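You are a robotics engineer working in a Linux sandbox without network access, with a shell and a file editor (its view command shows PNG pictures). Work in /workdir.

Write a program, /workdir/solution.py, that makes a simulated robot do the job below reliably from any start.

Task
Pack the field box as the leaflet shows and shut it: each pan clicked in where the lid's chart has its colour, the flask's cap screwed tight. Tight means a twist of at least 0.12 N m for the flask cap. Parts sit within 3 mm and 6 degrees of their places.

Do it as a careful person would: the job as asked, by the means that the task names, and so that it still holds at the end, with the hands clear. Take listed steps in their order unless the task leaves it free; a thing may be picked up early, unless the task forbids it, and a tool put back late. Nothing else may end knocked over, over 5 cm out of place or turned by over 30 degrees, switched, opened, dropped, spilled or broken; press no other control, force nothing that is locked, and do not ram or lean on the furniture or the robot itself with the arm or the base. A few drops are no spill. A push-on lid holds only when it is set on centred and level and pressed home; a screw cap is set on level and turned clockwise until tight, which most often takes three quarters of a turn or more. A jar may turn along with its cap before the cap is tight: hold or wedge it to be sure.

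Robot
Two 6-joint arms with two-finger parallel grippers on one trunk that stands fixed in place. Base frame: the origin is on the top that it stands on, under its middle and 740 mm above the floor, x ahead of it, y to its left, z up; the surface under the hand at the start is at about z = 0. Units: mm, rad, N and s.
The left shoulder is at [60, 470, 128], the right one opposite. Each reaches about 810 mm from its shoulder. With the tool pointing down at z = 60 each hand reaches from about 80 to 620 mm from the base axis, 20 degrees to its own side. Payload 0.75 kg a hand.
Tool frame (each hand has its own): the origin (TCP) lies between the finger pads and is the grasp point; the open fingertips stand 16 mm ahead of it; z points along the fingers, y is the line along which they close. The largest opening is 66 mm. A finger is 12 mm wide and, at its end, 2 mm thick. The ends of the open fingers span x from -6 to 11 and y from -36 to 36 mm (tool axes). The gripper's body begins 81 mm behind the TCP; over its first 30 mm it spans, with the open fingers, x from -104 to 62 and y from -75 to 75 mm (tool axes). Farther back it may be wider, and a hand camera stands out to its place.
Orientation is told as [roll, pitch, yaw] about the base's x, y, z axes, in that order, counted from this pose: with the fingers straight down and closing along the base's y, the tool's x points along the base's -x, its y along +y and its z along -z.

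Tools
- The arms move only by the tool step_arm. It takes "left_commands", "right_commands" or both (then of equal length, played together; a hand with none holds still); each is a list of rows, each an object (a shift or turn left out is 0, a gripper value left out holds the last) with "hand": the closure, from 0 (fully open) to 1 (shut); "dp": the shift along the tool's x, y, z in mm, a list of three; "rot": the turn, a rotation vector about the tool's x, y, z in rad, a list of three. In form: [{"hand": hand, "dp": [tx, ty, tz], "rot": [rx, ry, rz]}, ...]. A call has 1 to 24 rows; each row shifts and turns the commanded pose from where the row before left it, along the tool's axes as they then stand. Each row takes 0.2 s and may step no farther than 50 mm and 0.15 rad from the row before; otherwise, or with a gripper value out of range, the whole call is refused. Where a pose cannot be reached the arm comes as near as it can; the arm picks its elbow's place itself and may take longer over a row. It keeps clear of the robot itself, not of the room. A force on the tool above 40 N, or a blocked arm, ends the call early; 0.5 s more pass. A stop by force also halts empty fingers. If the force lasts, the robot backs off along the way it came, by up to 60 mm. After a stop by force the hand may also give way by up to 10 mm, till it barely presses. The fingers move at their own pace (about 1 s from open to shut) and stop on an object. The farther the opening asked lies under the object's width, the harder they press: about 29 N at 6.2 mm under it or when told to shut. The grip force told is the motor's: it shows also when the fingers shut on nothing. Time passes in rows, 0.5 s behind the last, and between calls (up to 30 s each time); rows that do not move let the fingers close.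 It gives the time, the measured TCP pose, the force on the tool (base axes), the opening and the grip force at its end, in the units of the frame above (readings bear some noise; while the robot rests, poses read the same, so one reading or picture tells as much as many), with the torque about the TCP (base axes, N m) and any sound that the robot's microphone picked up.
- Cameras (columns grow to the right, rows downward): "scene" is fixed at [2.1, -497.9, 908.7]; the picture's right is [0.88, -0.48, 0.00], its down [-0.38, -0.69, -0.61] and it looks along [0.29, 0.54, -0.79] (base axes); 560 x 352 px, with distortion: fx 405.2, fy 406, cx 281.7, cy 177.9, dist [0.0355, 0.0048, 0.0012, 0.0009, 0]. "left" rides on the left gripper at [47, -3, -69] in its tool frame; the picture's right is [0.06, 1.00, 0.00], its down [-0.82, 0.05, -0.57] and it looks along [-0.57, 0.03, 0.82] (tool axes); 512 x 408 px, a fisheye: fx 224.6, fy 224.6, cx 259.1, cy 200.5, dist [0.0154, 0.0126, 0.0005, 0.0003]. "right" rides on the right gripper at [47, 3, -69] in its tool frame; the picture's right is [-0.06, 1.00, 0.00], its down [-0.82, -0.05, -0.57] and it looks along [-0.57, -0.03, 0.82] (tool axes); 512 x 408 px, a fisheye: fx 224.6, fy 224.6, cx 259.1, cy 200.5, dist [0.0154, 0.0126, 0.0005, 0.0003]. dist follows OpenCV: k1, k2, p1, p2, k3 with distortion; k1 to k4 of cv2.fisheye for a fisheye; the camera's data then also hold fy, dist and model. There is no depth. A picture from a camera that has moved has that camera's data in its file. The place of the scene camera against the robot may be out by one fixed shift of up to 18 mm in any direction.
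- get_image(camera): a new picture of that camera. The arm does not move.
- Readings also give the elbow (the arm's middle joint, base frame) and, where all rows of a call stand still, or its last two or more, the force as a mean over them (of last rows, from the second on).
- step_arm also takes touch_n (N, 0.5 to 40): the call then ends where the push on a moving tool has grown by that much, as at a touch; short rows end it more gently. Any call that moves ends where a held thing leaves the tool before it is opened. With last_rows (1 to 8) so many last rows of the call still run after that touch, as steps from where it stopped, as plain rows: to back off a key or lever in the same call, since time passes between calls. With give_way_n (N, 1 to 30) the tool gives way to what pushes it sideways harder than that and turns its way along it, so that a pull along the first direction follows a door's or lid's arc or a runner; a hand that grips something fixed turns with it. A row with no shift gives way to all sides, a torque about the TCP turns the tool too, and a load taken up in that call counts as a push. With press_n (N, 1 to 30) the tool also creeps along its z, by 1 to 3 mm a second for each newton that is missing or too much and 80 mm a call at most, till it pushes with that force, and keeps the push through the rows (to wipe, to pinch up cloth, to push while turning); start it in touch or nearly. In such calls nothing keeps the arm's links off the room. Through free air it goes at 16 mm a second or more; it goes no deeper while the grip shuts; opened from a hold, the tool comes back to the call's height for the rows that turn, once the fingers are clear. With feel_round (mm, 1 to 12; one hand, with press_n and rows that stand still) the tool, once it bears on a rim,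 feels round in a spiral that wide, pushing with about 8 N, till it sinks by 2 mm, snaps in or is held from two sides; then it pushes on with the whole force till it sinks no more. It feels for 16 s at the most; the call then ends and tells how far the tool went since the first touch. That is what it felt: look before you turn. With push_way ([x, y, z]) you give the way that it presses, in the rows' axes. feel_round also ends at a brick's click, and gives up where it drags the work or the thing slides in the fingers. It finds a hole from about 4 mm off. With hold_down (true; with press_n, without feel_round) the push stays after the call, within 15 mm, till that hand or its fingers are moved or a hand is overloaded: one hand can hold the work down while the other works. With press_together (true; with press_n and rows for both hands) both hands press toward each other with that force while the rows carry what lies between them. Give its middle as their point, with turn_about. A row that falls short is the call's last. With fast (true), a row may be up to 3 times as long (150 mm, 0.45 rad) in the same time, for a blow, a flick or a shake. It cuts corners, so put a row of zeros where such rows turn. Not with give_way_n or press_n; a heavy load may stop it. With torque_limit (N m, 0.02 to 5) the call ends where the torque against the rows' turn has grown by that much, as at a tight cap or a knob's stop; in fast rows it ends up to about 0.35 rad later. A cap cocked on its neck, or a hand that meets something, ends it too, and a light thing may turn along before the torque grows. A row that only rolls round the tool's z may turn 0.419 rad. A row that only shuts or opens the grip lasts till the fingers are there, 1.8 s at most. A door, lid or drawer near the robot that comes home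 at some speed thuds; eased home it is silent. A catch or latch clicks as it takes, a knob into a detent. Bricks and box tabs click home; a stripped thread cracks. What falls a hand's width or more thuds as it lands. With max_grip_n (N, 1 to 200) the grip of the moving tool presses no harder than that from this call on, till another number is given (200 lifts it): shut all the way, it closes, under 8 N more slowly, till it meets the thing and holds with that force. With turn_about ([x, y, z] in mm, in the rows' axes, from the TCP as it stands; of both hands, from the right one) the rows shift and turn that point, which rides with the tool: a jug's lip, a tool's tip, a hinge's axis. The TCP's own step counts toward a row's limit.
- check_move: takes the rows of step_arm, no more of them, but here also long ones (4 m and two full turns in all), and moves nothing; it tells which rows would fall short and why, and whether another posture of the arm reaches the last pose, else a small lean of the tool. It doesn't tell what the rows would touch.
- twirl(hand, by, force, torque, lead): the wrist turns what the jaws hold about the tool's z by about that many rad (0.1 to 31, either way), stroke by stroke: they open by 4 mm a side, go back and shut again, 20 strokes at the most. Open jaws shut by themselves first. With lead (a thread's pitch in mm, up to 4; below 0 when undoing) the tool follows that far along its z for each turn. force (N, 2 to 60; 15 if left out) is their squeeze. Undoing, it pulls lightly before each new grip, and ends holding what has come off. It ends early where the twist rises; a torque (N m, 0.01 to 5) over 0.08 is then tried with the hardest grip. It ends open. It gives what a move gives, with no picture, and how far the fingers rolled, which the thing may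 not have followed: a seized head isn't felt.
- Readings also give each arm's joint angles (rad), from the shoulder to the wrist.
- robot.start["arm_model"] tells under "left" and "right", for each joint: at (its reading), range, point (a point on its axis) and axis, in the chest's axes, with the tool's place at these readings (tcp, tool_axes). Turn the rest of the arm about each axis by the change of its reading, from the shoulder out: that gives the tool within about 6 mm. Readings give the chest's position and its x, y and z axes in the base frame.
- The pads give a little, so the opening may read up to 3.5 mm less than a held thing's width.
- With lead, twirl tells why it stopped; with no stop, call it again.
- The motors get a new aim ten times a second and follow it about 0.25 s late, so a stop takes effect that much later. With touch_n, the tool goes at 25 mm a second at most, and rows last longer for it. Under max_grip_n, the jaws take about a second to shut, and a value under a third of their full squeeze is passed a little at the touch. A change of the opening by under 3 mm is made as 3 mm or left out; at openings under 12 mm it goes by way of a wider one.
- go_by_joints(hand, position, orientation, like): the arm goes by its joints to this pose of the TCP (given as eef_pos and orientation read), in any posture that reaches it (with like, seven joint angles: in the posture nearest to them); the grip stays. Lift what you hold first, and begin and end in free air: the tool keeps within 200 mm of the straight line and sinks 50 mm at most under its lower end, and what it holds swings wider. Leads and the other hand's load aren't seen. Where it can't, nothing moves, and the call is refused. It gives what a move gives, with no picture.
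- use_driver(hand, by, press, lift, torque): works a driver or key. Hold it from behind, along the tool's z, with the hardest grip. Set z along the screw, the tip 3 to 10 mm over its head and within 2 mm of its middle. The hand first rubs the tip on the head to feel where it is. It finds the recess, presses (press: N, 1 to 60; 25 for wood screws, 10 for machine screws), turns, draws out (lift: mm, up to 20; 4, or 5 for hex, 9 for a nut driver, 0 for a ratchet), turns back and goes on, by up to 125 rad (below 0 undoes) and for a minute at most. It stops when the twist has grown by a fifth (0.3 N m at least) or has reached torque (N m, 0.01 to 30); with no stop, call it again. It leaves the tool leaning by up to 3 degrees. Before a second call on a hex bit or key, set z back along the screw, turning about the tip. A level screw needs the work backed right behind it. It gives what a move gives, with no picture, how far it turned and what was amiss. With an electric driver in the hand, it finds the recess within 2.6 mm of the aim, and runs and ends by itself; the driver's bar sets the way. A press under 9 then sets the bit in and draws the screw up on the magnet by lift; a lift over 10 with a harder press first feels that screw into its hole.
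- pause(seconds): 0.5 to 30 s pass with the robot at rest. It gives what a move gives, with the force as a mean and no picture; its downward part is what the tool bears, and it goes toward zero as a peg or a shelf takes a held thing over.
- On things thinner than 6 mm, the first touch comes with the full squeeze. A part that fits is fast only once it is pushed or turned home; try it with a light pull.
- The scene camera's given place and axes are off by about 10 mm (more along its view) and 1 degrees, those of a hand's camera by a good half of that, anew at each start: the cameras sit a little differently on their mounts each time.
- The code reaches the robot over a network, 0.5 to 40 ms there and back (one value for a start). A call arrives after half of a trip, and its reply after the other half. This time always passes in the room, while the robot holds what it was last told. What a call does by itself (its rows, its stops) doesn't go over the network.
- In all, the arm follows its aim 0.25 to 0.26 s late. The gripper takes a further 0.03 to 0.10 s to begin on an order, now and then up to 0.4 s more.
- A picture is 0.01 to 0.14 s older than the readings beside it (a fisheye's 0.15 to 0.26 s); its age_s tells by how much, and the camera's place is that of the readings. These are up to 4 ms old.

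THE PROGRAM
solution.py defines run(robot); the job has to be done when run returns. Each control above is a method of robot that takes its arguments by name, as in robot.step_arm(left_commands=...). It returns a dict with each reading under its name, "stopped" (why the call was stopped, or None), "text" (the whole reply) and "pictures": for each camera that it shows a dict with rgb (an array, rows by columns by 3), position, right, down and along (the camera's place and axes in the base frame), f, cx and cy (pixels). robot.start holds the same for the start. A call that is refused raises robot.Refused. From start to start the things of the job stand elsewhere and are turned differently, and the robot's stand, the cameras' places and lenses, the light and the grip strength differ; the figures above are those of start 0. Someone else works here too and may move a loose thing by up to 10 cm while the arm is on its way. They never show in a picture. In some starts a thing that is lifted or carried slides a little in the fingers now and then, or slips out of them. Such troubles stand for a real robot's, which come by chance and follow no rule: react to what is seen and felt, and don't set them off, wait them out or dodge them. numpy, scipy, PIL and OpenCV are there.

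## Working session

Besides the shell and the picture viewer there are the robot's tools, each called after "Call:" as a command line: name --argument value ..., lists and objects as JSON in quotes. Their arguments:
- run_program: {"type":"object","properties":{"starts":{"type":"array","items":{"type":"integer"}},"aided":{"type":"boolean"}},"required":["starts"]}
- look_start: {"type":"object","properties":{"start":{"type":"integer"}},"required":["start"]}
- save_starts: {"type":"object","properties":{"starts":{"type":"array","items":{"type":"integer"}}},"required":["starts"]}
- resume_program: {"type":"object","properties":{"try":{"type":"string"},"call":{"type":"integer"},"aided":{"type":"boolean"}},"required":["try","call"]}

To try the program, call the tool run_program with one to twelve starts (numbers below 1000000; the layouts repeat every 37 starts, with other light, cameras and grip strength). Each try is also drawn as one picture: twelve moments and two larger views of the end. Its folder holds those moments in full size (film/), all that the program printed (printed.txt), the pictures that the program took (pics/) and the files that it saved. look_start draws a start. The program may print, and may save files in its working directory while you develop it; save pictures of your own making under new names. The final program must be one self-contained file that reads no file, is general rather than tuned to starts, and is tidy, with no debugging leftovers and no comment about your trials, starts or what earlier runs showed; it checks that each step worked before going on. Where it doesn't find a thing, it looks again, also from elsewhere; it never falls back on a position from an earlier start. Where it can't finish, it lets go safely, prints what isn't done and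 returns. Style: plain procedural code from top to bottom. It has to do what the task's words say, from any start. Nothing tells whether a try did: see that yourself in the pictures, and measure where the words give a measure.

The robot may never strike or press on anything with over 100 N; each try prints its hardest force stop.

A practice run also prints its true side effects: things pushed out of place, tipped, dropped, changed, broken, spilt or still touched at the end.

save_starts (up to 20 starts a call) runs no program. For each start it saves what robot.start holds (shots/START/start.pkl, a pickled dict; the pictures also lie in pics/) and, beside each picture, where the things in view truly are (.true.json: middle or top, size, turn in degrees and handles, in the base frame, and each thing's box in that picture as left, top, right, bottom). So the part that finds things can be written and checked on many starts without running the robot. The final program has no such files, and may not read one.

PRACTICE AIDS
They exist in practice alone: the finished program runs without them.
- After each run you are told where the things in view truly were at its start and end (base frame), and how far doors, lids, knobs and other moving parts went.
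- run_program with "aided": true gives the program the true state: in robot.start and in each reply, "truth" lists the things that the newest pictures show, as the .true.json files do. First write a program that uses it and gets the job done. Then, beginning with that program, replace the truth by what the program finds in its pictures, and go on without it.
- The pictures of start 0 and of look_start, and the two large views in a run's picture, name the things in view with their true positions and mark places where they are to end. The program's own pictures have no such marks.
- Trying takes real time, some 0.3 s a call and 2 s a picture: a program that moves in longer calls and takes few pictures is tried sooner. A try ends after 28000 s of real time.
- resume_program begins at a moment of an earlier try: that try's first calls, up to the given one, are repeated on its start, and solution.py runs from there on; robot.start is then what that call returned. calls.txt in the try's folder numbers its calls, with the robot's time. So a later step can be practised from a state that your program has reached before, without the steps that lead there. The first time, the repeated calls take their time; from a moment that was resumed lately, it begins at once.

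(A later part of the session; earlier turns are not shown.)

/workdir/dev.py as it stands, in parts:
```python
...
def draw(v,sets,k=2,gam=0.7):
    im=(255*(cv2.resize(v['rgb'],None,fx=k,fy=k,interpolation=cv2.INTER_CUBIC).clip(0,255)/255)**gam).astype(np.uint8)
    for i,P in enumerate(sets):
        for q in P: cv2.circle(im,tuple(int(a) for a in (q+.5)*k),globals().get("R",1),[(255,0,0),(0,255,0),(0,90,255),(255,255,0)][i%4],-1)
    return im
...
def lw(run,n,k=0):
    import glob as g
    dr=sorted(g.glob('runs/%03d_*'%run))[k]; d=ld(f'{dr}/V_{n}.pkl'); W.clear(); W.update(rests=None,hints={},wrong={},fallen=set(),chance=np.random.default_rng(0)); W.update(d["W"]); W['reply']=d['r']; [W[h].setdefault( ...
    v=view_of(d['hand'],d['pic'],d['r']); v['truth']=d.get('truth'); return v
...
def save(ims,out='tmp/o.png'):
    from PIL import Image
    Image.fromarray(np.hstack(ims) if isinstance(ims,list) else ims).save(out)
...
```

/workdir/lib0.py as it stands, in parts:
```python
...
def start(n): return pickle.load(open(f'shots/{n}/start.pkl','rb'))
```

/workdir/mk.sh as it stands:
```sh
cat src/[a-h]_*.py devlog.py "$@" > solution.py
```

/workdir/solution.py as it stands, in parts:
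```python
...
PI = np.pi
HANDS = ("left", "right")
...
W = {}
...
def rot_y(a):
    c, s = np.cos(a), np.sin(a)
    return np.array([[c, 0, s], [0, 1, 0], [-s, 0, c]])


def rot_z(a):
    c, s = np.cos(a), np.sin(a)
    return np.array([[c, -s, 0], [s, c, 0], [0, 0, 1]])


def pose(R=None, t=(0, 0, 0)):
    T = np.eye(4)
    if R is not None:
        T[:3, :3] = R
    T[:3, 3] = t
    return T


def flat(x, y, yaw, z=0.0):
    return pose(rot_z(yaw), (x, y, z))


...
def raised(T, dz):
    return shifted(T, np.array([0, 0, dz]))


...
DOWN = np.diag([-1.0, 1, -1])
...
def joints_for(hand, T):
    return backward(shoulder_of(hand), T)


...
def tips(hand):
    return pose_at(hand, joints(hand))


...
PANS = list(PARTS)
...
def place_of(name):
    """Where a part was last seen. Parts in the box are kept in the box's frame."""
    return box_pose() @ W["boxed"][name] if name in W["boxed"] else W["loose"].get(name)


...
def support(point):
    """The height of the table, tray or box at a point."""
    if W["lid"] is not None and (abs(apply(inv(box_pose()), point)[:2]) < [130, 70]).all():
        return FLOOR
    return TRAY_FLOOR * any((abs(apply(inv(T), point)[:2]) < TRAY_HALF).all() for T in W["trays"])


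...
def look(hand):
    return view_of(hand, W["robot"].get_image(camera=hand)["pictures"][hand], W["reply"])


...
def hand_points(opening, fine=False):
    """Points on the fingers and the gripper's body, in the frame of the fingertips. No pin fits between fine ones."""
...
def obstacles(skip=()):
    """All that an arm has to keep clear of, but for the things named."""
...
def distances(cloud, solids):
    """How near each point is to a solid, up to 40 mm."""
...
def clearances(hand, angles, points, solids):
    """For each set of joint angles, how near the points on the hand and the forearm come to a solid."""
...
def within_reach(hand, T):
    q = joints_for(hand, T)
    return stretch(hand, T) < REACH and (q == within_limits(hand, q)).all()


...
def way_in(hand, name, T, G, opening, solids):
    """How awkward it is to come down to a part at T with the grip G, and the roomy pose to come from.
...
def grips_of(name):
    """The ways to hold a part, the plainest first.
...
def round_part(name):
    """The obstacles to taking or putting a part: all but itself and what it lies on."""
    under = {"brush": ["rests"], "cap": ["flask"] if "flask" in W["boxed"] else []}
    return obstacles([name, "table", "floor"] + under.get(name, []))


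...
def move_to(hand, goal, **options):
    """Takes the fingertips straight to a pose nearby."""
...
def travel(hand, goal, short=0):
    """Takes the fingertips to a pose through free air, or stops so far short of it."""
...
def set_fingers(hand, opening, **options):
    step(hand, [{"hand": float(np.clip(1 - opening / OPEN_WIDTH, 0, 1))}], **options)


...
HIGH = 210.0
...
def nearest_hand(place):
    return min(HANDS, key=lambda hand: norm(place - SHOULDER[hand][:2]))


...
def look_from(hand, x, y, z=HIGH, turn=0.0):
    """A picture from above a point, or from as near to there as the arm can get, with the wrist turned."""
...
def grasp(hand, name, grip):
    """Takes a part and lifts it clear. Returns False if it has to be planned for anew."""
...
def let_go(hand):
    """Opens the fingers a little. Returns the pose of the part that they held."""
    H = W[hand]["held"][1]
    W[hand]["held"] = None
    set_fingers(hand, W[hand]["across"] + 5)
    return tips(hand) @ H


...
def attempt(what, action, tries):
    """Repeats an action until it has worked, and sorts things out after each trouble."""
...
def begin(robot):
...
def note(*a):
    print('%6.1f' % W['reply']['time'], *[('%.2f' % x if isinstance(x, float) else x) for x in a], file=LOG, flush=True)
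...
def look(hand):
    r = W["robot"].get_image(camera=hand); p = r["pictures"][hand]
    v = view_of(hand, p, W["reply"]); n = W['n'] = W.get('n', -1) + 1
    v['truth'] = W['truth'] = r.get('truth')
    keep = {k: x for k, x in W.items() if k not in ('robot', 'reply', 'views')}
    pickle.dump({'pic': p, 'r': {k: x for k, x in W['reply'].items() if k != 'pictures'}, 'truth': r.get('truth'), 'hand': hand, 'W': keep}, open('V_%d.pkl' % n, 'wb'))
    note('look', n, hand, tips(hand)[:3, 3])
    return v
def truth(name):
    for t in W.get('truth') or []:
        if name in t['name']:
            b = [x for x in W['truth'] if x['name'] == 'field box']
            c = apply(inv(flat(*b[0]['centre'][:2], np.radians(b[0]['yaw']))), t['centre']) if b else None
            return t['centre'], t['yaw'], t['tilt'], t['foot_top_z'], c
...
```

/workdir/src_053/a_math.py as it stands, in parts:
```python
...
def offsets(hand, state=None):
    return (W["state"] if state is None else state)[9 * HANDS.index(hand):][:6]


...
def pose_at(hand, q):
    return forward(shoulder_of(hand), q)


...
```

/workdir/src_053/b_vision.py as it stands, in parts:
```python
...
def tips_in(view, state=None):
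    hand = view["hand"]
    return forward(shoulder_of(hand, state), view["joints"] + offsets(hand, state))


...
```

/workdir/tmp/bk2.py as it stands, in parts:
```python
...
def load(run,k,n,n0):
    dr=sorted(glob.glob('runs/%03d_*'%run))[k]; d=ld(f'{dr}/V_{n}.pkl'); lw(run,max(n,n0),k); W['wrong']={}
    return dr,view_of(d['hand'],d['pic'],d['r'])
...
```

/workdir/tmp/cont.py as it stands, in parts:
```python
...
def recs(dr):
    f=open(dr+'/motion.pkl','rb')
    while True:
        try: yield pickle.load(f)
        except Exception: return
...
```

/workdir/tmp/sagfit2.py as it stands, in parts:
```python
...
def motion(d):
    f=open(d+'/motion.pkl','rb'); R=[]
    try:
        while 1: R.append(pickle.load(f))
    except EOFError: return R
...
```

```bash
cd /workdir; grep -n "TROUBLE\|=====\|^plan\| plan \|step" runs/054_start64/log.txt | head -70; echo; grep -n "===== vermilion" -A75 runs/054_start64/log.txt | cut -c1-200 | grep -v "settle\|box " | head -70
```

```text
23:  38.4 ===== lemon pan
24:  38.4 plan lemon pan 0.82 0.82 ('left', 3) [-0.   -3.45  6.09 -2.13 -2.13 -0.19] None
27:  62.0 plan lemon pan 4.67 4.67 ('left', 15) [-0.   -3.45  9.09 -2.13 -2.13 -0.19] None
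54:  90.9 step ['heard: snap'] None
59:  95.5 ===== tangerine pan
60:  95.5 plan tangerine pan 0.30 0.30 ('left', 0) [ 0.    3.5   6.    2.22 -2.22 -0.  ] None
90: 132.4 step ['heard: snap'] None
95: 137.0 ===== vermilion pan
96: 137.0 plan vermilion pan 8.51 8.51 ('left', 43) [-0.   -2.8  10.51  1.85  1.85 -0.62] None
141: 196.7 step [] stopped in row 3 (left hand): the force on the tool passed its limit at 42 N (the readings are from after the stop); the commanded pose is now the measured one
143: 201.1 TROUBLE vermilion pan the vermilion pan did not click in
144: 202.6 plan vermilion pan 0.34 0.34 ('right', 0) [ 0.    3.5   6.    2.22 -2.22 -0.  ] None
171: 236.7 step ['heard: snap'] None
176: 241.3 ===== opera pan
177: 241.3 plan opera pan 0.24 0.24 ('left', 1) [-0.   -3.5   6.    2.22  2.22  0.  ] None
203: 272.8 step ['heard: snap'] None
208: 277.9 ===== mauve pan
209: 277.9 plan mauve pan 0.52 0.52 ('left', 0) [ 0.    3.5   6.    2.22 -2.22 -0.  ] None
242: 318.4 step ['heard: snap'] None
247: 322.9 ===== azure pan
248: 322.9 plan azure pan 0.77 0.77 ('left', 2) [ 0.    3.45  6.09  2.13 -2.13  0.19] None
286: 370.0 step ['heard: snap'] None
291: 375.0 ===== lagoon pan
292: 375.0 plan lagoon pan 0.48 0.48 ('left', 0) [ 0.    3.5   6.    2.22 -2.22 -0.  ] None
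329: 421.1 step ['heard: snap'] None
334: 425.8 ===== leaf green pan
335: 425.8 plan leaf green pan 0.14 0.14 ('left', 0) [ 0.    3.5   6.    2.22 -2.22 -0.  ] None
362: 457.4 step ['heard: snap'] None
367: 462.2 ===== earth brown pan
368: 462.2 plan earth brown pan 0.08 0.08 ('left', 0) [ 0.    3.5   6.    2.22 -2.22 -0.  ] None
398: 496.9 step ['heard: snap'] None
403: 501.8 ===== black pan
404: 501.8 plan black pan 15.90 17.73 ('left', 31) [-3.29  0.    6.17  3.09 -0.    0.55] [390. -30.   0.]
425: 540.9 plan black pan 0.44 0.44 ('right', 1) [-0.   -3.5   6.    2.22  2.22  0.  ] None
458: 583.3 step ['heard: snap'] None
463: 588.1 ===== flask
464: 588.1 plan flask 2.07 2.07 ('right', 1) [-0.   -3.5   9.    2.22  2.22  0.  ] None
494: 619.8 ===== cap
495: 619.8 plan cap 0.12 0.12 ('right', 5) [-1.75 -3.03  3.5   2.72  1.57  0.  ] None
648: 823.8 ===== sponge
649: 823.8 plan sponge 0.60 0.60 ('right', 3) [-3.5   0.    9.    3.14 -0.    0.  ] None
686: 865.3 ===== tube
687: 865.3 plan tube 3.61 3.61 ('left', 1) [-3.5   0.    2.5   3.14 -0.    0.  ] None
719: 905.0 ===== brush
720: 905.0 plan brush 0.16 0.16 ('right', 0) [3.5  0.   1.5  0.   3.14 0.  ] None
750: 938.6 ===== eraser
751: 938.6 plan eraser 1.43 1.43 ('left', 4) [ 0.    3.45  7.09  2.13 -2.13  0.19] None
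786: 975.4 ===== insert
787: 975.4 plan insert 0.57 0.57 ('right', 1) [-3.5   0.    3.    3.14 -0.    0.  ] None
826:1023.2 ===== lid
835:1027.7 plan flask 16.04 16.04 ('left', 21) [-0.   -3.5  12.    2.22  2.22  0.  ] None
845:1059.9 step ['heard: click'] None

95: 137.0 ===== vermilion pan
96- 137.0 plan vermilion pan 8.51 8.51 ('left', 43) [-0.   -2.8  10.51  1.85  1.85 -0.62] None
97- 142.6 path 12 0.00 [20. 20.]
98- 149.9 look 21 left [156.49 351.38  50.34]
99- 149.9 seen vermilion pan 0.99 (array([ 1.45, -1.81, -0.02]), np.float64(0.0)) ([128.0, 352.0, 7.0], 76.0, 0, [0.0, 13.0], array([-108.71,  373.82,    7.  ]))
104- 153.1 closed 30.80 32.60
105- 155.0 path 12 0.00 [20. 20.]
106- 167.5 look 22 left [147.38  -8.1  201.19]
108- 169.5 look 23 left [146.44 -11.47  53.81]
109- 169.5 held 1.00 [-0.15 -0.14 -0.03  0.    0.11 -0.1 ]
115- 173.6 look 24 left [169.09  12.49  22.85]
116- 173.6 held 1.00 [-0.16 -0.24  0.2  -1.02 -0.31 -0.35]
118- 173.6 hover [-2.14 -0.82  8.05 -1.61  0.67 -0.91] [ 0.37 -2.85  9.94] ([172.0, 16.0, 19.0], 177.0, 0, [12.0, 26.0], array([-47.19,  40.59,  19.  ]))
125- 179.6   lower [ 0.74 -0.74  1.14  0.5  -0.28 -0.01] [-1.01  5.79  4.1 ]
126- 181.2   press [ 0.35  0.02 -0.58 -0.13 -0.23 -0.44] [-2.26  7.53 13.55]
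127- 182.7   press [ 0.49  0.2  -0.74 -0.05 -0.41 -0.62] [-1.68  5.26 22.57]
128- 183.8   press [ 0.56  0.26 -0.82  0.04 -0.7  -0.56] [-2.14  6.63 26.07]
129- 184.8 look 25 left [170.11   9.83  16.2 ]
130- 184.8 held 1.00 [ 0.28  0.15  0.26 -0.58 -0.17  0.14]
132- 184.8 hover [-0.32  1.36  1.51  0.22  0.47 -0.68] [ 0.12 -3.1   9.65] ([174.0, 13.0, 13.0], 177.0, 0, [6.0, 20.0], array([-45.09,  38.69,  13.  ]))
136- 190.0   lower [ 0.43 -0.65  7.41  0.25  0.12  0.14] [-1.74  6.14  4.53]
137- 191.2   lower [ 0.44 -1.16  7.22  0.15  0.13  0.09] [-0.56  4.47  9.02]
138- 192.7   press [ 1.4  -0.16 -0.87 -0.15  0.12 -0.02] [-1.47  5.7  19.6 ]
139- 194.3   press [ 1.28 -0.19 -0.95  0.3  -0.82 -0.27] [-3.17  8.92 28.87]
140- 195.6   press [ 1.3  -0.2  -0.88  0.24 -0.93 -0.23] [-1.68  7.04 36.86]
141- 196.7 step [] stopped in row 3 (left hand): the force on the tool passed its limit at 42 N (the readings are from after the stop); the commanded pose is now the measured one
142- 196.7   press [ 1.99 -0.24  0.06  0.15 -0.81 -0.12] [-2.02  8.59 39.32]
143- 201.1 TROUBLE vermilion pan the vermilion pan did not click in
144- 202.6 plan vermilion pan 0.34 0.34 ('right', 0) [ 0.    3.5   6.    2.22 -2.22 -0.  ] None
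145- 202.6 path 9 0.00 [20. 20.]
146- 218.7 look 26 right [154.6  -11.25  54.16]
147- 218.7 seen vermilion pan 0.81 (array([-2.35,  0.67,  1.42]), np.float64(0.0)) ([173.0, 14.0, 13.0], 179.0, 0, [6.0, 20.0], array([-46.14,  39.64,  13.  ]))
153- 223.7 closed 30.80 32.60
154- 225.6 look 27 right [150.09 -11.68  51.62]
156- 227.2 look 28 right [177.88 -22.56  52.07]
157- 227.2 held 1.00 [-0.    0.6   1.01  0.91  0.02 -0.04]
162- 230.4 look 29 right [174.84  11.1   17.82]
163- 230.4 held 1.00 [ 0.01 -0.01  0.05  0.05 -0.06  0.04]
165- 230.4 hover [-0.86  0.42  6.98 -0.18 -0.44 -0.01] [-0.    3.    5.38] ([173.0, 13.0, 19.0], 178.0, 1, [12.0, 26.0], array([-45.47,  41.44,  19.  ]))
168- 232.7   lower [-0.4  -0.04  0.19 -0.36  0.15 -0.06] [-0.59 -3.6   1.2 ]
169- 234.0   press [ 0.29  0.73 -0.11  0.11 -0.01  0.11] [-0.57 -6.24  9.73]
170- 235.4   press [ 0.18  0.73 -0.41  0.11 -0.01  0.11] [-1.44 -6.47 16.46]
```

```bash
cd /workdir; ls -d runs/045_* runs/036_* runs/037_* runs/049_*; grep -n "slipped" -B6 -A8 runs/045_start18/log.txt | cut -c1-220; grep -l "slipped" runs/*/log.txt; for f in $(grep -l "slipped" runs/*/log.txt); do echo $f; grep "slipped" -A14 $f | grep "search\|slipped" | cut -c1-230 | head -3; done
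```

```text
runs/036_start11
runs/036_start28
runs/037_start11
runs/045_start10
runs/045_start18
runs/045_start23
runs/045_start3
runs/045_start6
runs/045_start8
runs/049_start38
runs/049_start40
runs/049_start70
runs/049_start72
runs/049_start73
56- 105.2 path 0 9.32 [20. 20.]
57- 106.6 look 15 left [299.01 200.55  69.13]
58- 106.6 path 0 9.29 [20. 20.]
59- 108.5 TROUBLE lemon pan the left arm did not get where it should: None
60- 108.5 path 50 1.51 [19.24 20.  ]
61- 108.5 path 50 1.51 [19.24 20.  ]
62: 117.5 TROUBLE lemon pan the lemon pan slipped out of the fingers
63- 120.5 path 0 20.00 [20. 20.]
64- 123.4 look 16 left [216.03  67.87 203.29]
65- 123.4 path 0 20.69 [20. 20.]
66- 127.5 look 17 left [201.64  60.19 211.75]
67- 127.5 path 0 20.00 [20. 20.]
68- 131.6 look 18 left [188.42  22.93 208.62]
69- 131.6 path 0 21.36 [20. 20.]
70- 135.7 look 19 left [190.74  25.47 202.78]
runs/036_start28/log.txt
runs/037_start11/log.txt
runs/045_start10/log.txt
runs/045_start18/log.txt
runs/054_start42/log.txt
runs/036_start28/log.txt
 812.0 TROUBLE tube the tube slipped out of the fingers
 815.1 search tube 0.87 [319.48 165.66  -0.11   0.     0.    -7.44] ([320.0, 163.0, 4.0], 82.0, 169, [-10.0, 19.0], array([-118.74,  -91.78,    4.  ]))
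runs/037_start11/log.txt
1058.9 TROUBLE tube the tube slipped out of the fingers
1066.8 search tube 0.82 [384.45 219.89   4.1    0.     0.   -53.63] ([385.0, 213.0, 12.0], -138.0, 5, [3.0, 21.0], array([147.75, 162.74,  12.  ]))
runs/045_start10/log.txt
 999.8 TROUBLE insert the insert slipped out of the fingers
1007.9 search insert 0.98 [ 304.71 -205.35    4.23    0.      0.     78.42] ([311.0, -206.0, 10.0], -101.0, 0, [4.0, 15.0], array([-26.53, 264.22,  10.  ]))
runs/045_start18/log.txt
 117.5 TROUBLE lemon pan the lemon pan slipped out of the fingers
runs/054_start42/log.txt
 102.2 TROUBLE lemon pan the lemon pan slipped out of the fingers
```

```bash
cd /workdir; cp -r src src_054; cat > tmp/drops.py <<'E'

def drop(name, ground, theta, axis, height, rng):
    solids, grips, T = round_part(name), grips_of(name), place_of(name)
    takes = []
    for hand, (index, grip) in itertools.product(HANDS, enumerate(grips)):
        if grip["across"] == (32, 22)[axis] and grip["G"][2, 2] > -0.95 and np.allclose(grip["G"], grip["start"]) and abs(grip["G"][0, 3]) < 5:
            c = way_in(hand, name, T, grip["start"], grip["span"] + 9, solids)[0]
            if c < 4: takes.append((hand, index))
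    rng.shuffle(takes)
    others = obstacles([name])
    for _ in range(3000):
        if not takes: break
        hand, index = takes[rng.integers(len(takes))]
        p = np.array([rng.uniform(130, 420), rng.uniform(-380, 380), 0])
        if support(p) != ground: continue
        if distances(np.array([[p[0], p[1], 14]]), [s for s in others if s[0] not in ("table", "floor")])[0] < (25 if ground == 5 else 36): continue
        R = rot_z(rng.uniform(0, 2 * PI)) @ (rot_x, rot_y)[axis](theta * rng.choice([-1, 1]))
        X = pose(R, p + [0, 0, ground + height]) @ pose(t=(0, 0, -6.5))
        P = X @ grips[index]["G"]
        if not within_reach(hand, P) or not within_reach(hand, raised(P, 30)): continue
        if clearances(hand, [joints_for(hand, P), joints_for(hand, raised(P, 30))], hand_points(45), others).min() < 12: continue
        if not grasp(hand, name, grips[index]):
            return False
        travel(hand, raised(P, 30)); move_to(hand, P)
        let_go(hand); move_to(hand, raised(tips(hand), 30))
        W["loose"][name] = flat(*p[:2], 0, ground + 10)
        note("dropped", name, ground, theta, axis, p)
        return True
    note("no drop", name)
    return True


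def run(robot):
    begin(robot)
    rng = np.random.default_rng(int(abs(robot.start["left_eef_pos"][0]) * 10))
    attempt("s", survey, 3)
    names = [PANS[k] for k in rng.permutation(10)]
    if "black pan" not in names[:4]:
        names.remove("black pan"); names.insert(1, "black pan")
    plan = [(5, 1.5, 0, 24), (4, 1.5, 0, 20), (0, 1.5, 0, 20), (4, 1.5, 0, 20), (4, 2.5, 0, 45), (0, 2.5, 0, 45), (4, 1.5, 1, 22), (5, 2.5, 0, 60)]
    for name, p in zip(names, plan):
        with contextlib.suppress(Defeat):
            attempt(name, lambda: drop(name, *p, rng), 3)
    note("GRID")
    places = [np.array([x, y]) for y in (330, 150, 20, -130, -330) for x in (190, 370)]
    for place, turn in itertools.product(places, (0.9, -0.9)):
        with contextlib.suppress(Trouble):
            look_from(nearest_hand(place), *place, HIGH, turn)
    note("CLOSE")
    for name in names[:8]:
        with contextlib.suppress(Trouble):
            c = W["loose"][name][:2, 3]; hand = nearest_hand(c)
            look_from(hand, *c)
            t = truth(name)
            if t: c = np.array(t[0][:2])
            set_fingers(hand, 44); n = 0
            for _ in range(200):
                yaw = (np.radians(t[1]) if t else 0) + rng.integers(4) * PI / 2
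                P = pose(rot_z(yaw) @ DOWN @ rot_y(rng.choice([0, 0, 0.2, -0.2, 0.5, -0.5])), (*c, 66))
                if within_reach(hand, P) and clearances(hand, [joints_for(hand, P)], hand_points(44), obstacles())[0] > 15:
                    travel(hand, P); look(hand); note("close", name); n += 1
                    if n == 3: break
E
sh mk.sh tmp/drops.py; python3 -c "import ast;ast.parse(open('solution.py').read())"
```

```text
(no output)
```

Call:
run_program --starts '[42,64,9]' --aided true

```text
start 42: the program ran to its end; ended at 340 s after 158 calls; force stops 0; side effects: none; picture: runs/055_start42/film.png
truly, at the start (base frame, mm): field box middle [230.0, 40.0, 16.0], turned -12.0 degrees; white gouache tube middle [384.0, 227.0, 12.0], turned -87.0 degrees; water flask middle [349.0, -197.0, 18.0], turned -101.0 degrees; pocket sponge middle [319.0, -344.0, 15.0], turned -96.0 degrees; pink eraser middle [384.0, 282.0, 12.0], turned 0.0 degrees; pocket brush middle [167.0, -237.0, 18.0], turned -101.0 degrees; mixing insert middle [241.0, -252.0, 10.0], turned -101.0 degrees; lemon pan middle [195.0, 295.0, 11.0], turned 127.0 degrees; tangerine pan middle [300.0, 282.0, 11.0], turned -86.0 degrees; vermilion pan middle [112.0, 316.0, 7.0], turned -9.0 degrees; opera pan middle [384.0, 338.0, 11.0], turned -96.0 degrees; mauve pan middle [300.0, 394.0, 11.0], turned -84.0 degrees; azure pan middle [300.0, 226.0, 11.0], turned -89.0 degrees; lagoon pan middle [216.0, 394.0, 11.0], turned -94.0 degrees; leaf green pan middle [300.0, 338.0, 11.0], turned -82.0 degrees; earth brown pan middle [384.0, 394.0, 11.0], turned -87.0 degrees
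truly, at the end (base frame, mm): field box middle [230.0, 40.0, 16.0], turned -12.0 degrees; white gouache tube middle [384.0, 227.0, 12.0], turned -87.0 degrees; water flask middle [349.0, -197.0, 18.0], turned -101.0 degrees; pocket sponge middle [319.0, -344.0, 15.0], turned -96.0 degrees; pink eraser middle [384.0, 282.0, 12.0], turned 0.0 degrees; pocket brush middle [167.0, -237.0, 18.0], turned -101.0 degrees; mixing insert middle [241.0, -252.0, 10.0], turned -101.0 degrees; lemon pan middle [195.0, 295.0, 11.0], turned 127.0 degrees; vermilion pan middle [112.0, 316.0, 7.0], turned -9.0 degrees; opera pan middle [384.0, 338.0, 11.0], turned -96.0 degrees; azure pan middle [300.0, 226.0, 11.0], turned -89.0 degrees; lagoon pan middle [216.0, 394.0, 11.0], turned -94.0 degrees; earth brown pan middle [384.0, 394.0, 11.0], turned -87.0 degrees; lamp black pan middle [117.0, 228.0, 7.0], turned -29.0 degrees; flask cap middle [334.0, -271.0, 10.0], turned 79.0 degrees; paint pan tray middle [300.0, 310.0, 7.0], turned -90.0 degrees

start 64: the program ran to its end; ended at 397 s after 178 calls; force stops 0; side effects: none; picture: runs/055_start64/film.png
truly, at the start (base frame, mm): field box middle [217.0, -28.0, 16.0], turned -3.0 degrees; white gouache tube middle [384.0, 227.0, 12.0], turned -87.0 degrees; water flask middle [350.0, -183.0, 18.0], turned -81.0 degrees; pocket sponge middle [374.0, -331.0, 15.0], turned -76.0 degrees; pink eraser middle [384.0, 282.0, 12.0], turned 0.0 degrees; pocket brush middle [194.0, -284.0, 18.0], turned -81.0 degrees; mixing insert middle [268.0, -272.0, 10.0], turned -81.0 degrees; lemon pan middle [125.0, 274.0, 7.0], turned -7.0 degrees; tangerine pan middle [300.0, 282.0, 11.0], turned -86.0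 degrees; vermilion pan middle [128.0, 352.0, 7.0], turned 76.0 degrees; opera pan middle [384.0, 338.0, 11.0], turned -96.0 degrees; mauve pan middle [300.0, 394.0, 11.0], turned -84.0 degrees; azure pan middle [300.0, 226.0, 11.0], turned -89.0 degrees; lagoon pan middle [216.0, 394.0, 11.0], turned -94.0 degrees; leaf green pan middle [300.0, 338.0, 11.0], turned -82.0 degrees; earth brown pan middle [384.0, 394.0, 11.0], turned -87.0 degrees
truly, at the end (base frame, mm):

start 9: the program crashed; ended at 176 s after 81 calls; force stops 0; side effects: none; picture: runs/055_start9/film.png
truly, at the start (base frame, mm): field box middle [221.0, 11.0, 16.0], turned 170.0 degrees; white gouache tube middle [391.0, 230.0, 12.0], turned -86.0 degrees; water flask middle [350.0, -195.0, 18.0], turned -95.0 degrees; pocket sponge middle [337.0, -344.0, 15.0], turned -90.0 degrees; pink eraser middle [390.0, 285.0, 12.0], turned 1.0 degrees; pocket brush middle [173.0, -256.0, 18.0], turned -95.0 degrees; mixing insert middle [249.0, -262.0, 10.0], turned -95.0 degrees; lemon pan middle [223.0, 227.0, 11.0], turned -97.0 degrees; tangerine pan middle [306.0, 284.0, 11.0], turned -85.0 degrees; vermilion pan middle [123.0, 254.0, 7.0], turned 165.0 degrees; opera pan middle [390.0, 341.0, 11.0], turned -95.0 degrees; mauve pan middle [305.0, 396.0, 11.0], turned -83.0 degrees; azure pan middle [307.0, 228.0, 11.0], turned -88.0 degrees; lagoon pan middle [221.0, 395.0, 11.0], turned -93.0 degrees; leaf green pan middle [306.0, 340.0, 11.0], turned -81.0 degrees; earth brown pan middle [389.0, 397.0, 11.0], turned -86.0 degrees
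truly, at the end (base frame, mm): 
azure pan: the azure pan is not where it was
Traceback (most recent call last):
  File "solution.py", line 2291, in run
    attempt(name, lambda: drop(name, *p, rng), 3)
    ~~~~~~~^^^^^^^^^^^^^^^^^^^^^^^^^^^^^^^^^^^^^^
  File "solution.py", line 2111, in attempt
    if action():
       ~~~~~~^^
  File "solution.py", line 2291, in <lambda>
    attempt(name, lambda: drop(name, *p, rng), 3)
                          ~~~~^^^^^^^^^^^^^^^
  File "solution.py", line 2255, in drop
    c = way_in(hand, name, T, grip["start"], grip["span"] + 9, solids)[0]
        ~~~~~~^^^^^^^^^^^^^^^^^^^^^^^^^^^^^^^^^^^^^^^^^^^^^^^^^^^^^^^^
  File "solution.py", line 1102, in way_in
    poses = [raised(T @ G, share * rise_of(name)) for share in (0.05, 0.5, 1)]
                    ~~^~~
ValueError: matmul: Input operand 0 does not have enough dimensions (has 0, gufunc core with signature (n?,k),(k,m?)->(n?,m?) requires 1)
```

```bash
cd /workdir; ls -d runs/055*; for d in runs/055*; do echo $d; grep "dropped\|no drop\|GRID\|CLOSE\|TROUBLE" $d/log.txt | cut -c1-150; ls $d/V_* | wc -l; done
```

```text
runs/055_start42
runs/055_start64
runs/055_start9
runs/055_start42
  66.2 no drop lagoon pan
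  66.2 no drop black pan
  66.2 no drop azure pan
  66.2 no drop tangerine pan
  66.2 no drop mauve pan
  66.2 no drop lemon pan
  66.2 no drop opera pan
  66.2 no drop vermilion pan
  66.2 GRID
 192.7 CLOSE
64
runs/055_start64
  41.4 no drop black pan
  96.3 dropped azure pan 4 1.50 0 [244.26 334.59   0.  ]
 121.0 dropped lagoon pan 0 1.50 0 [141.   122.48   0.  ]
 162.8 dropped earth brown pan 4 1.50 0 [228.64 245.92   0.  ]
 162.8 no drop tangerine pan
 162.8 no drop opera pan
 162.8 no drop vermilion pan
 162.8 no drop mauve pan
 162.8 GRID
 263.0 CLOSE
59
runs/055_start9
 105.8 dropped lagoon pan 5 1.50 0 [285.41  16.49   0.  ]
 129.3 dropped black pan 4 1.50 0 [247.37 345.04   0.  ]
 154.3 dropped leaf green pan 0 1.50 0 [ 414.41 -101.53    0.  ]
 173.9 TROUBLE azure pan the azure pan is not where it was
16
```

```bash
cd /workdir; head -40 runs/055_start42/log.txt | cut -c1-260; cat > tmp/v55.py <<'E'
exec(open('dev.py').read())
ims=[]
for n in (14,17,18,21,34,38,41,43,45):
    v=lw(55,n,1)
    print(n,v['hand'],tips_in(v)[:3,3],[(x['name'],x['tilt']) for x in (v['truth'] or []) if x['tilt']>20 and 'pan' in x['name']])
    ims.append(draw(v,[],1))
save(np.vstack([np.hstack(ims[i:i+3]) for i in (0,3,6)]))
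E
python3 tmp/v55.py
```

```text
   2.0 look 0 left [211.5  296.81 208.6 ]
   3.8 look 1 left [361.12 310.3  210.1 ]
   9.1 look 2 right [ 212.03 -297.12  207.7 ]
  11.0 look 3 right [ 360.75 -311.02  210.8 ]
  17.4 look 4 left [248.49  29.1  211.5 ]
  17.4   box 290 305 [ 0.13 -0.03 -0.08 -0.03 -0.55  0.01] (np.float64(228.75), np.float64(46.25), np.float64(6.1086523819801535))
  23.1 look 5 left [154.8   13.96 182.55]
  23.1   box 240 244 [-0.54 -0.47  1.29 -1.05 -0.67 -0.13] None
  23.1 chart [1. 1. 1. 1. 0. 1. 1. 1. 1. 0.] [0 1 2 3 4 5 6 7 8 9]
  27.2 look 6 left [288.14   5.31 190.23]
  27.2   box 245 248 [ 0.45 -0.9  -1.07  0.02 -0.4   0.15] None
  27.2 chart [1. 1. 1. 1. 0. 1. 1. 1. 1. 0.] [0 1 2 3 4 5 6 7 8 9]
  30.0 look 7 left [215.28 -23.16 180.28]
  30.0   box 214 219 [-0.18 -0.51  0.49  0.16  0.25  0.38] None
  30.0 chart [1. 1. 1. 1. 0. 1. 1. 1. 1. 1.] [0 1 2 3 4 5 6 7 8 9]
  32.8 look 8 left [169.29 -14.64 184.65]
  32.8   box 172 172 [-0.19 -0.46  0.68  0.84 -0.18 -0.  ] None
  32.8 chart [1. 1. 1. 1. 0. 1. 1. 1. 1. 1.] [0 1 2 3 4 5 6 7 8 9]
  37.8 look 9 left [257.88  -9.36 189.65]
  37.8   box 332 338 [-0.63  0.36  0.34  0.4  -1.42 -0.11] None
  37.8 chart [1. 1. 1. 1. 0. 1. 1. 1. 1. 1.] [0 1 2 3 4 5 6 7 8 9]
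  39.5 look 10 left [228.34  23.68 180.86]
  39.5   box 324 330 [-0.12 -0.25  0.7  -0.49 -1.79 -0.16] None
  39.5 chart [1. 1. 1. 1. 0. 1. 1. 1. 1. 1.] [0 1 2 3 4 5 6 7 8 9]
  45.9 look 11 left [228.91  22.09 183.91]
  45.9   box 319 322 [-0.11 -0.71 -0.78  0.61 -0.41 -0.03] None
  45.9 chart [1. 1. 1. 1. 0. 1. 1. 1. 1. 1.] [0 1 2 3 4 5 6 7 8 9]
  54.1 look 12 left [225.8    1.84 187.61]
  54.1   box 285 287 [-0.59  0.32 -0.31  1.07 -0.82  0.26] None
  54.1 chart [1. 1. 1. 1. 1. 1. 1. 1. 1. 1.] [0 1 2 3 4 5 6 7 8 9]
  63.0 look 13 right [291.69  -7.26 187.  ]
  63.0   box 65 306 [ 0.17 -0.94 -0.06 -0.8  -0.37 -0.6 ] None
  63.0   box 288 289 [-0.16  0.63 -0.02  2.16  0.56  0.15] (np.float64(210.5102833186327), np.float64(54.53004153971346), np.float64(6.03459460215514))
  63.0   box 296 306 [-0.43 -0.44  0.01  1.83  0.92 -0.24] None
  66.2 look 14 right [153.94  22.31 178.74]
  66.2   box 244 254 [ 0.06 -0.25  1.1   0.16 -0.06 -0.39] None
  66.2 survey [ -0.01  -0.     0.     0.01  -0.02   0.03  -0.08  -2.45  -0.06   0.02  -0.     0.01  -0.09   0.01  -0.01  -0.07   3.18   0.05 230.59  37.38   6.06] {'lemon pan': (1.0, array([195.52, 293.79,   3.92])), 'tangerine pan': (0.96, array([300.04, 279.
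  66.2 no drop lagoon pan
  66.2 no drop black pan
  66.2 no drop azure pan
14 left [217.25 300.24 210.56] []
17 left [189.33 150.83 208.69] []
18 left [191.23 150.35 209.04] []
21 left [187.37  19.63 208.81] []
34 left [187.3  322.65  66.58] []
38 left [246.64 333.06  69.15] []
41 left [139.87 124.2  209.04] []
43 left [230.11 245.15  65.83] []
45 left [228.28 246.5   66.41] []
```

View /workdir/tmp/o.png

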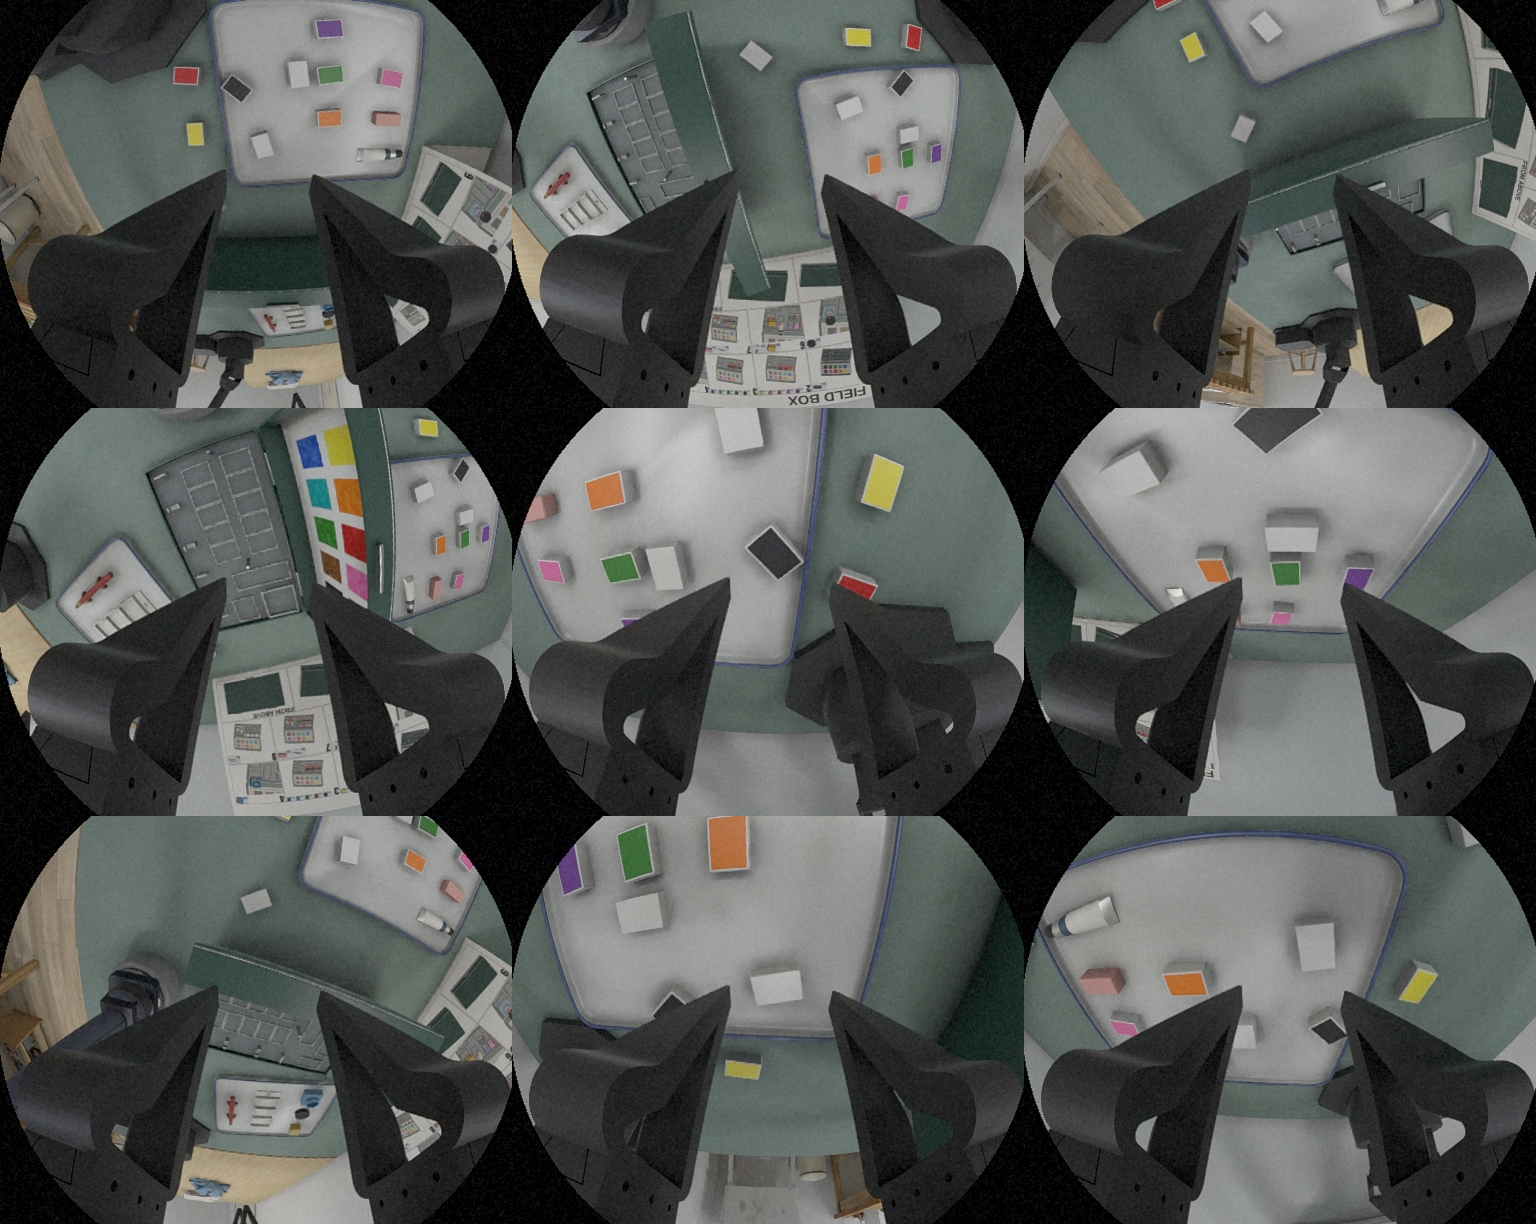

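```bash
cd /workdir; cat > tmp/v55.py <<'E'
exec(open('dev.py').read())
for n in (14,17,38,43):
    v=lw(55,n,1)
    print(n,[(x['name'],x['centre'],x['yaw'],x['tilt'],x['foot_top_z']) for x in (v['truth'] or []) if any(k in x['name'] for k in('azure','lagoon','earth'))])
for n in range(11,16):
    v=lw(55,n,2)
    print(n,[(x['name'],x['centre'],x['yaw'],x['tilt'],x['foot_top_z']) for x in (v['truth'] or []) if any(k in x['name'] for k in('leaf','lagoon','black'))])
v=lw(55,16,0); print(W['trays'], W['loose'].keys())
for name in ('azure pan','black pan','tangerine pan'):
    solids, grips, T = round_part(name), grips_of(name), place_of(name)
    print(name,[(h,i,round(way_in(h,name,T,g['start'],g['span']+9,solids)[0],1)) for h in ['left'] for i,g in enumerate(grips) if g['across']==32 and g['G'][2,2]>-0.95])
E
python3 tmp/v55.py
```

```text
14 []
17 []
38 []
43 []
11 [('lagoon pan', [221.0, 395.0, 11.0], -93.0, 0, [4.0, 17.0]), ('leaf green pan', [306.0, 340.0, 11.0], -81.0, 0, [4.0, 17.0]), ('lamp black pan', [197.0, 325.0, 11.0], -48.0, 0, [4.0, 17.0])]
12 [('lagoon pan', [277.0, 32.0, 14.0], 116.0, 171, [5.0, 24.0]), ('leaf green pan', [306.0, 340.0, 11.0], -81.0, 0, [4.0, 17.0]), ('lamp black pan', [197.0, 325.0, 11.0], -48.0, 0, [4.0, 17.0])]
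13 [('lagoon pan', [277.0, 32.0, 14.0], 116.0, 171, [5.0, 24.0]), ('leaf green pan', [306.0, 340.0, 11.0], -81.0, 0, [4.0, 17.0]), ('lamp black pan', [240.0, 324.0, 11.0], -115.0, 180, [4.0, 17.0])]
14 []
15 []
[array([[  1.  ,  -0.  ,   0.  , 299.59],
       [  0.  ,   1.  ,   0.  , 308.83],
       [  0.  ,   0.  ,   1.  ,   0.  ],
       [  0.  ,   0.  ,   0.  ,   1.  ]]), array([[   0.98,    0.21,    0.  ,  255.21],
       [  -0.21,    0.98,    0.  , -256.39],
       [   0.  ,    0.  ,    1.  ,    0.  ],
       [   0.  ,    0.  ,    0.  ,    1.  ]])] dict_keys(['lemon pan', 'tangerine pan', 'vermilion pan', 'opera pan', 'mauve pan', 'azure pan', 'lagoon pan', 'leaf green pan', 'earth brown pan', 'black pan', 'flask', 'cap', 'sponge', 'tube', 'brush', 'eraser', 'insert'])
azure pan [('left', 6, np.float64(0.1)), ('left', 7, inf), ('left', 8, inf), ('left', 9, inf), ('left', 22, np.float64(0.0)), ('left', 23, inf), ('left', 24, inf), ('left', 25, np.float64(0.0)), ('left', 26, np.float64(0.0)), ('left', 27, inf), ('left', 28, inf), ('left', 29, inf), ('left', 40, np.float64(0.0)), ('left', 41, inf), ('left', 42, inf), ('left', 43, np.float64(0.0)), ('left', 48, np.float64(0.0)), ('left', 49, inf), ('left', 50, inf), ('left', 51, np.float64(0.0)), ('left', 76, np.float64(0.0)), ('left', 77, inf), ('left', 78, inf), ('left', 79, np.float64(0.0))]
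black pan [('left', 6, inf), ('left', 7, inf), ('left', 8, inf), ('left', 9, inf), ('left', 22, np.float64(0.2)), ('left', 23, inf), ('left', 24, inf), ('left', 25, inf), ('left', 26, inf), ('left', 27, inf), ('left', 28, inf), ('left', 29, inf), ('left', 40, np.float64(0.0)), ('left', 41, inf), ('left', 42, inf), ('left', 43, np.float64(0.0)), ('left', 48, np.float64(0.2)), ('left', 49, inf), ('left', 50, inf), ('left', 51, np.float64(7.1)), ('left', 76, np.float64(0.0)), ('left', 77, inf), ('left', 78, inf), ('left', 79, np.float64(0.0))]
tangerine pan [('left', 6, np.float64(0.0)), ('left', 7, inf), ('left', 8, np.float64(0.2)), ('left', 9, np.float64(0.0)), ('left', 22, np.float64(0.0)), ('left', 23, inf), ('left', 24, inf), ('left', 25, np.float64(0.0)), ('left', 26, np.float64(0.0)), ('left', 27, inf), ('left', 28, np.float64(0.2)), ('left', 29, np.float64(0.0)), ('left', 40, np.float64(0.0)), ('left', 41, inf), ('left', 42, inf), ('left', 43, np.float64(0.0)), ('left', 48, np.float64(0.0)), ('left', 49, inf), ('left', 50, inf), ('left', 51, np.float64(0.0)), ('left', 76, np.float64(0.0)), ('left', 77, inf), ('left', 78, inf), ('left', 79, np.float64(0.0))]
```

```bash
cd /workdir; cat > tmp/v55.py <<'E'
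exec(open('dev.py').read())
import pickle
v=lw(55,12,2)
f=open('runs/055_start9/motion.pkl','rb'); recs=[]
try:
    while 1: recs.append(pickle.load(f))
except EOFError: pass
for r in recs:
    if 'drop' in r['who'][:4] or (r['held']):
        T=pose_at(r['hand'],r['q1']+offsets(r['hand']))
        print('%.1f'%r['t1'],r['who'][1:4],r['held'],T[:3,3],'z axis',T[:3,2],'x',T[:3,0],r['force'],r['stopped'])
E
python3 tmp/v55.py; grep -n "step\|closed\|dropped" runs/055_start9/log.txt
```

```text
94.0 ['move_to', 'back_off', 'grasp'] lagoon pan [222.63 393.01  28.53] z axis [ 0.03  0.59 -0.8 ] x [0.04 0.8  0.6 ] [ 0.2  0.1 -3.1] None
95.2 ['move_to', 'back_off', 'grasp'] lagoon pan [222.45 392.86  62.35] z axis [ 0.03  0.59 -0.8 ] x [0.04 0.8  0.59] [ 0.  -0.3 -3.1] None
102.6 ['follow', 'travel', 'drop'] lagoon pan [281.7   18.91  58.43] z axis [ 0.13 -0.73 -0.67] x [-0.12  0.66 -0.75] [0.13 0.08 1.38] None
103.8 ['move_to', 'drop', '<lambda>'] lagoon pan [285.27  19.84  31.82] z axis [ 0.13 -0.74 -0.66] x [-0.12  0.65 -0.75] [ 0.6 -0.3  2.1] None
105.8 ['move_to', 'drop', '<lambda>'] None [283.69  21.47  63.56] z axis [ 0.13 -0.75 -0.65] x [-0.11  0.64 -0.76] [ 0.4 -0.9 -3.6] None
119.4 ['move_to', 'back_off', 'grasp'] black pan [199.79 321.85  23.45] z axis [-0.41  0.44 -0.8 ] x [-0.53  0.59  0.6 ] [ 0.7  0.5 -3. ] None
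120.6 ['move_to', 'back_off', 'grasp'] black pan [200.58 322.2   57.67] z axis [-0.41  0.44 -0.8 ] x [-0.54  0.59  0.6 ] [-0.5 -0.7 -3. ] None
126.0 ['follow', 'travel', 'drop'] black pan [247.28 342.82  57.26] z axis [ 0.25  0.71 -0.66] x [-0.22 -0.62 -0.75] [ 0.6  -0.36  1.54] None
127.2 ['move_to', 'drop', '<lambda>'] black pan [247.17 343.43  25.77] z axis [ 0.25  0.71 -0.66] x [-0.22 -0.62 -0.76] [1.5 1.1 1.8] None
129.3 ['move_to', 'drop', '<lambda>'] None [247.13 344.    56.18] z axis [ 0.26  0.71 -0.66] x [-0.21 -0.62 -0.76] [-0.2 -0.5 -4.1] None
144.0 ['move_to', 'back_off', 'grasp'] leaf green pan [305.46 342.23  26.17] z axis [-0.09  0.59 -0.8 ] x [-0.13  0.79  0.6 ] [-0.3  0.1 -2.7] None
145.2 ['move_to', 'back_off', 'grasp'] leaf green pan [305.83 343.51  61.16] z axis [-0.09  0.59 -0.8 ] x [-0.12  0.79  0.6 ] [-0.2  0.3 -2.8] None
150.7 ['follow', 'travel', 'drop'] leaf green pan [ 412.84 -101.25   50.37] z axis [ 0.11 -0.74 -0.66] x [-0.1   0.66 -0.75] [ 0.21 -0.5   1.14] None
151.9 ['move_to', 'drop', '<lambda>'] leaf green pan [417.39 -97.79  22.57] z axis [ 0.13 -0.74 -0.66] x [-0.11  0.65 -0.75] [0.4 0.1 1.8] None
154.3 ['move_to', 'drop', '<lambda>'] None [418.17 -96.58  48.84] z axis [ 0.13 -0.74 -0.66] x [-0.11  0.65 -0.75] [ 0.6 -1.7 -2.4] None
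32:  93.3 closed 30.70 32.70
34: 105.8 dropped lagoon pan 5 1.50 0 [285.41  16.49   0.  ]
43: 118.7 closed 30.70 33.10
44: 129.3 dropped black pan 4 1.50 0 [247.37 345.04   0.  ]
53: 143.2 closed 30.70 32.90
55: 154.3 dropped leaf green pan 0 1.50 0 [ 414.41 -101.53    0.  ]
```

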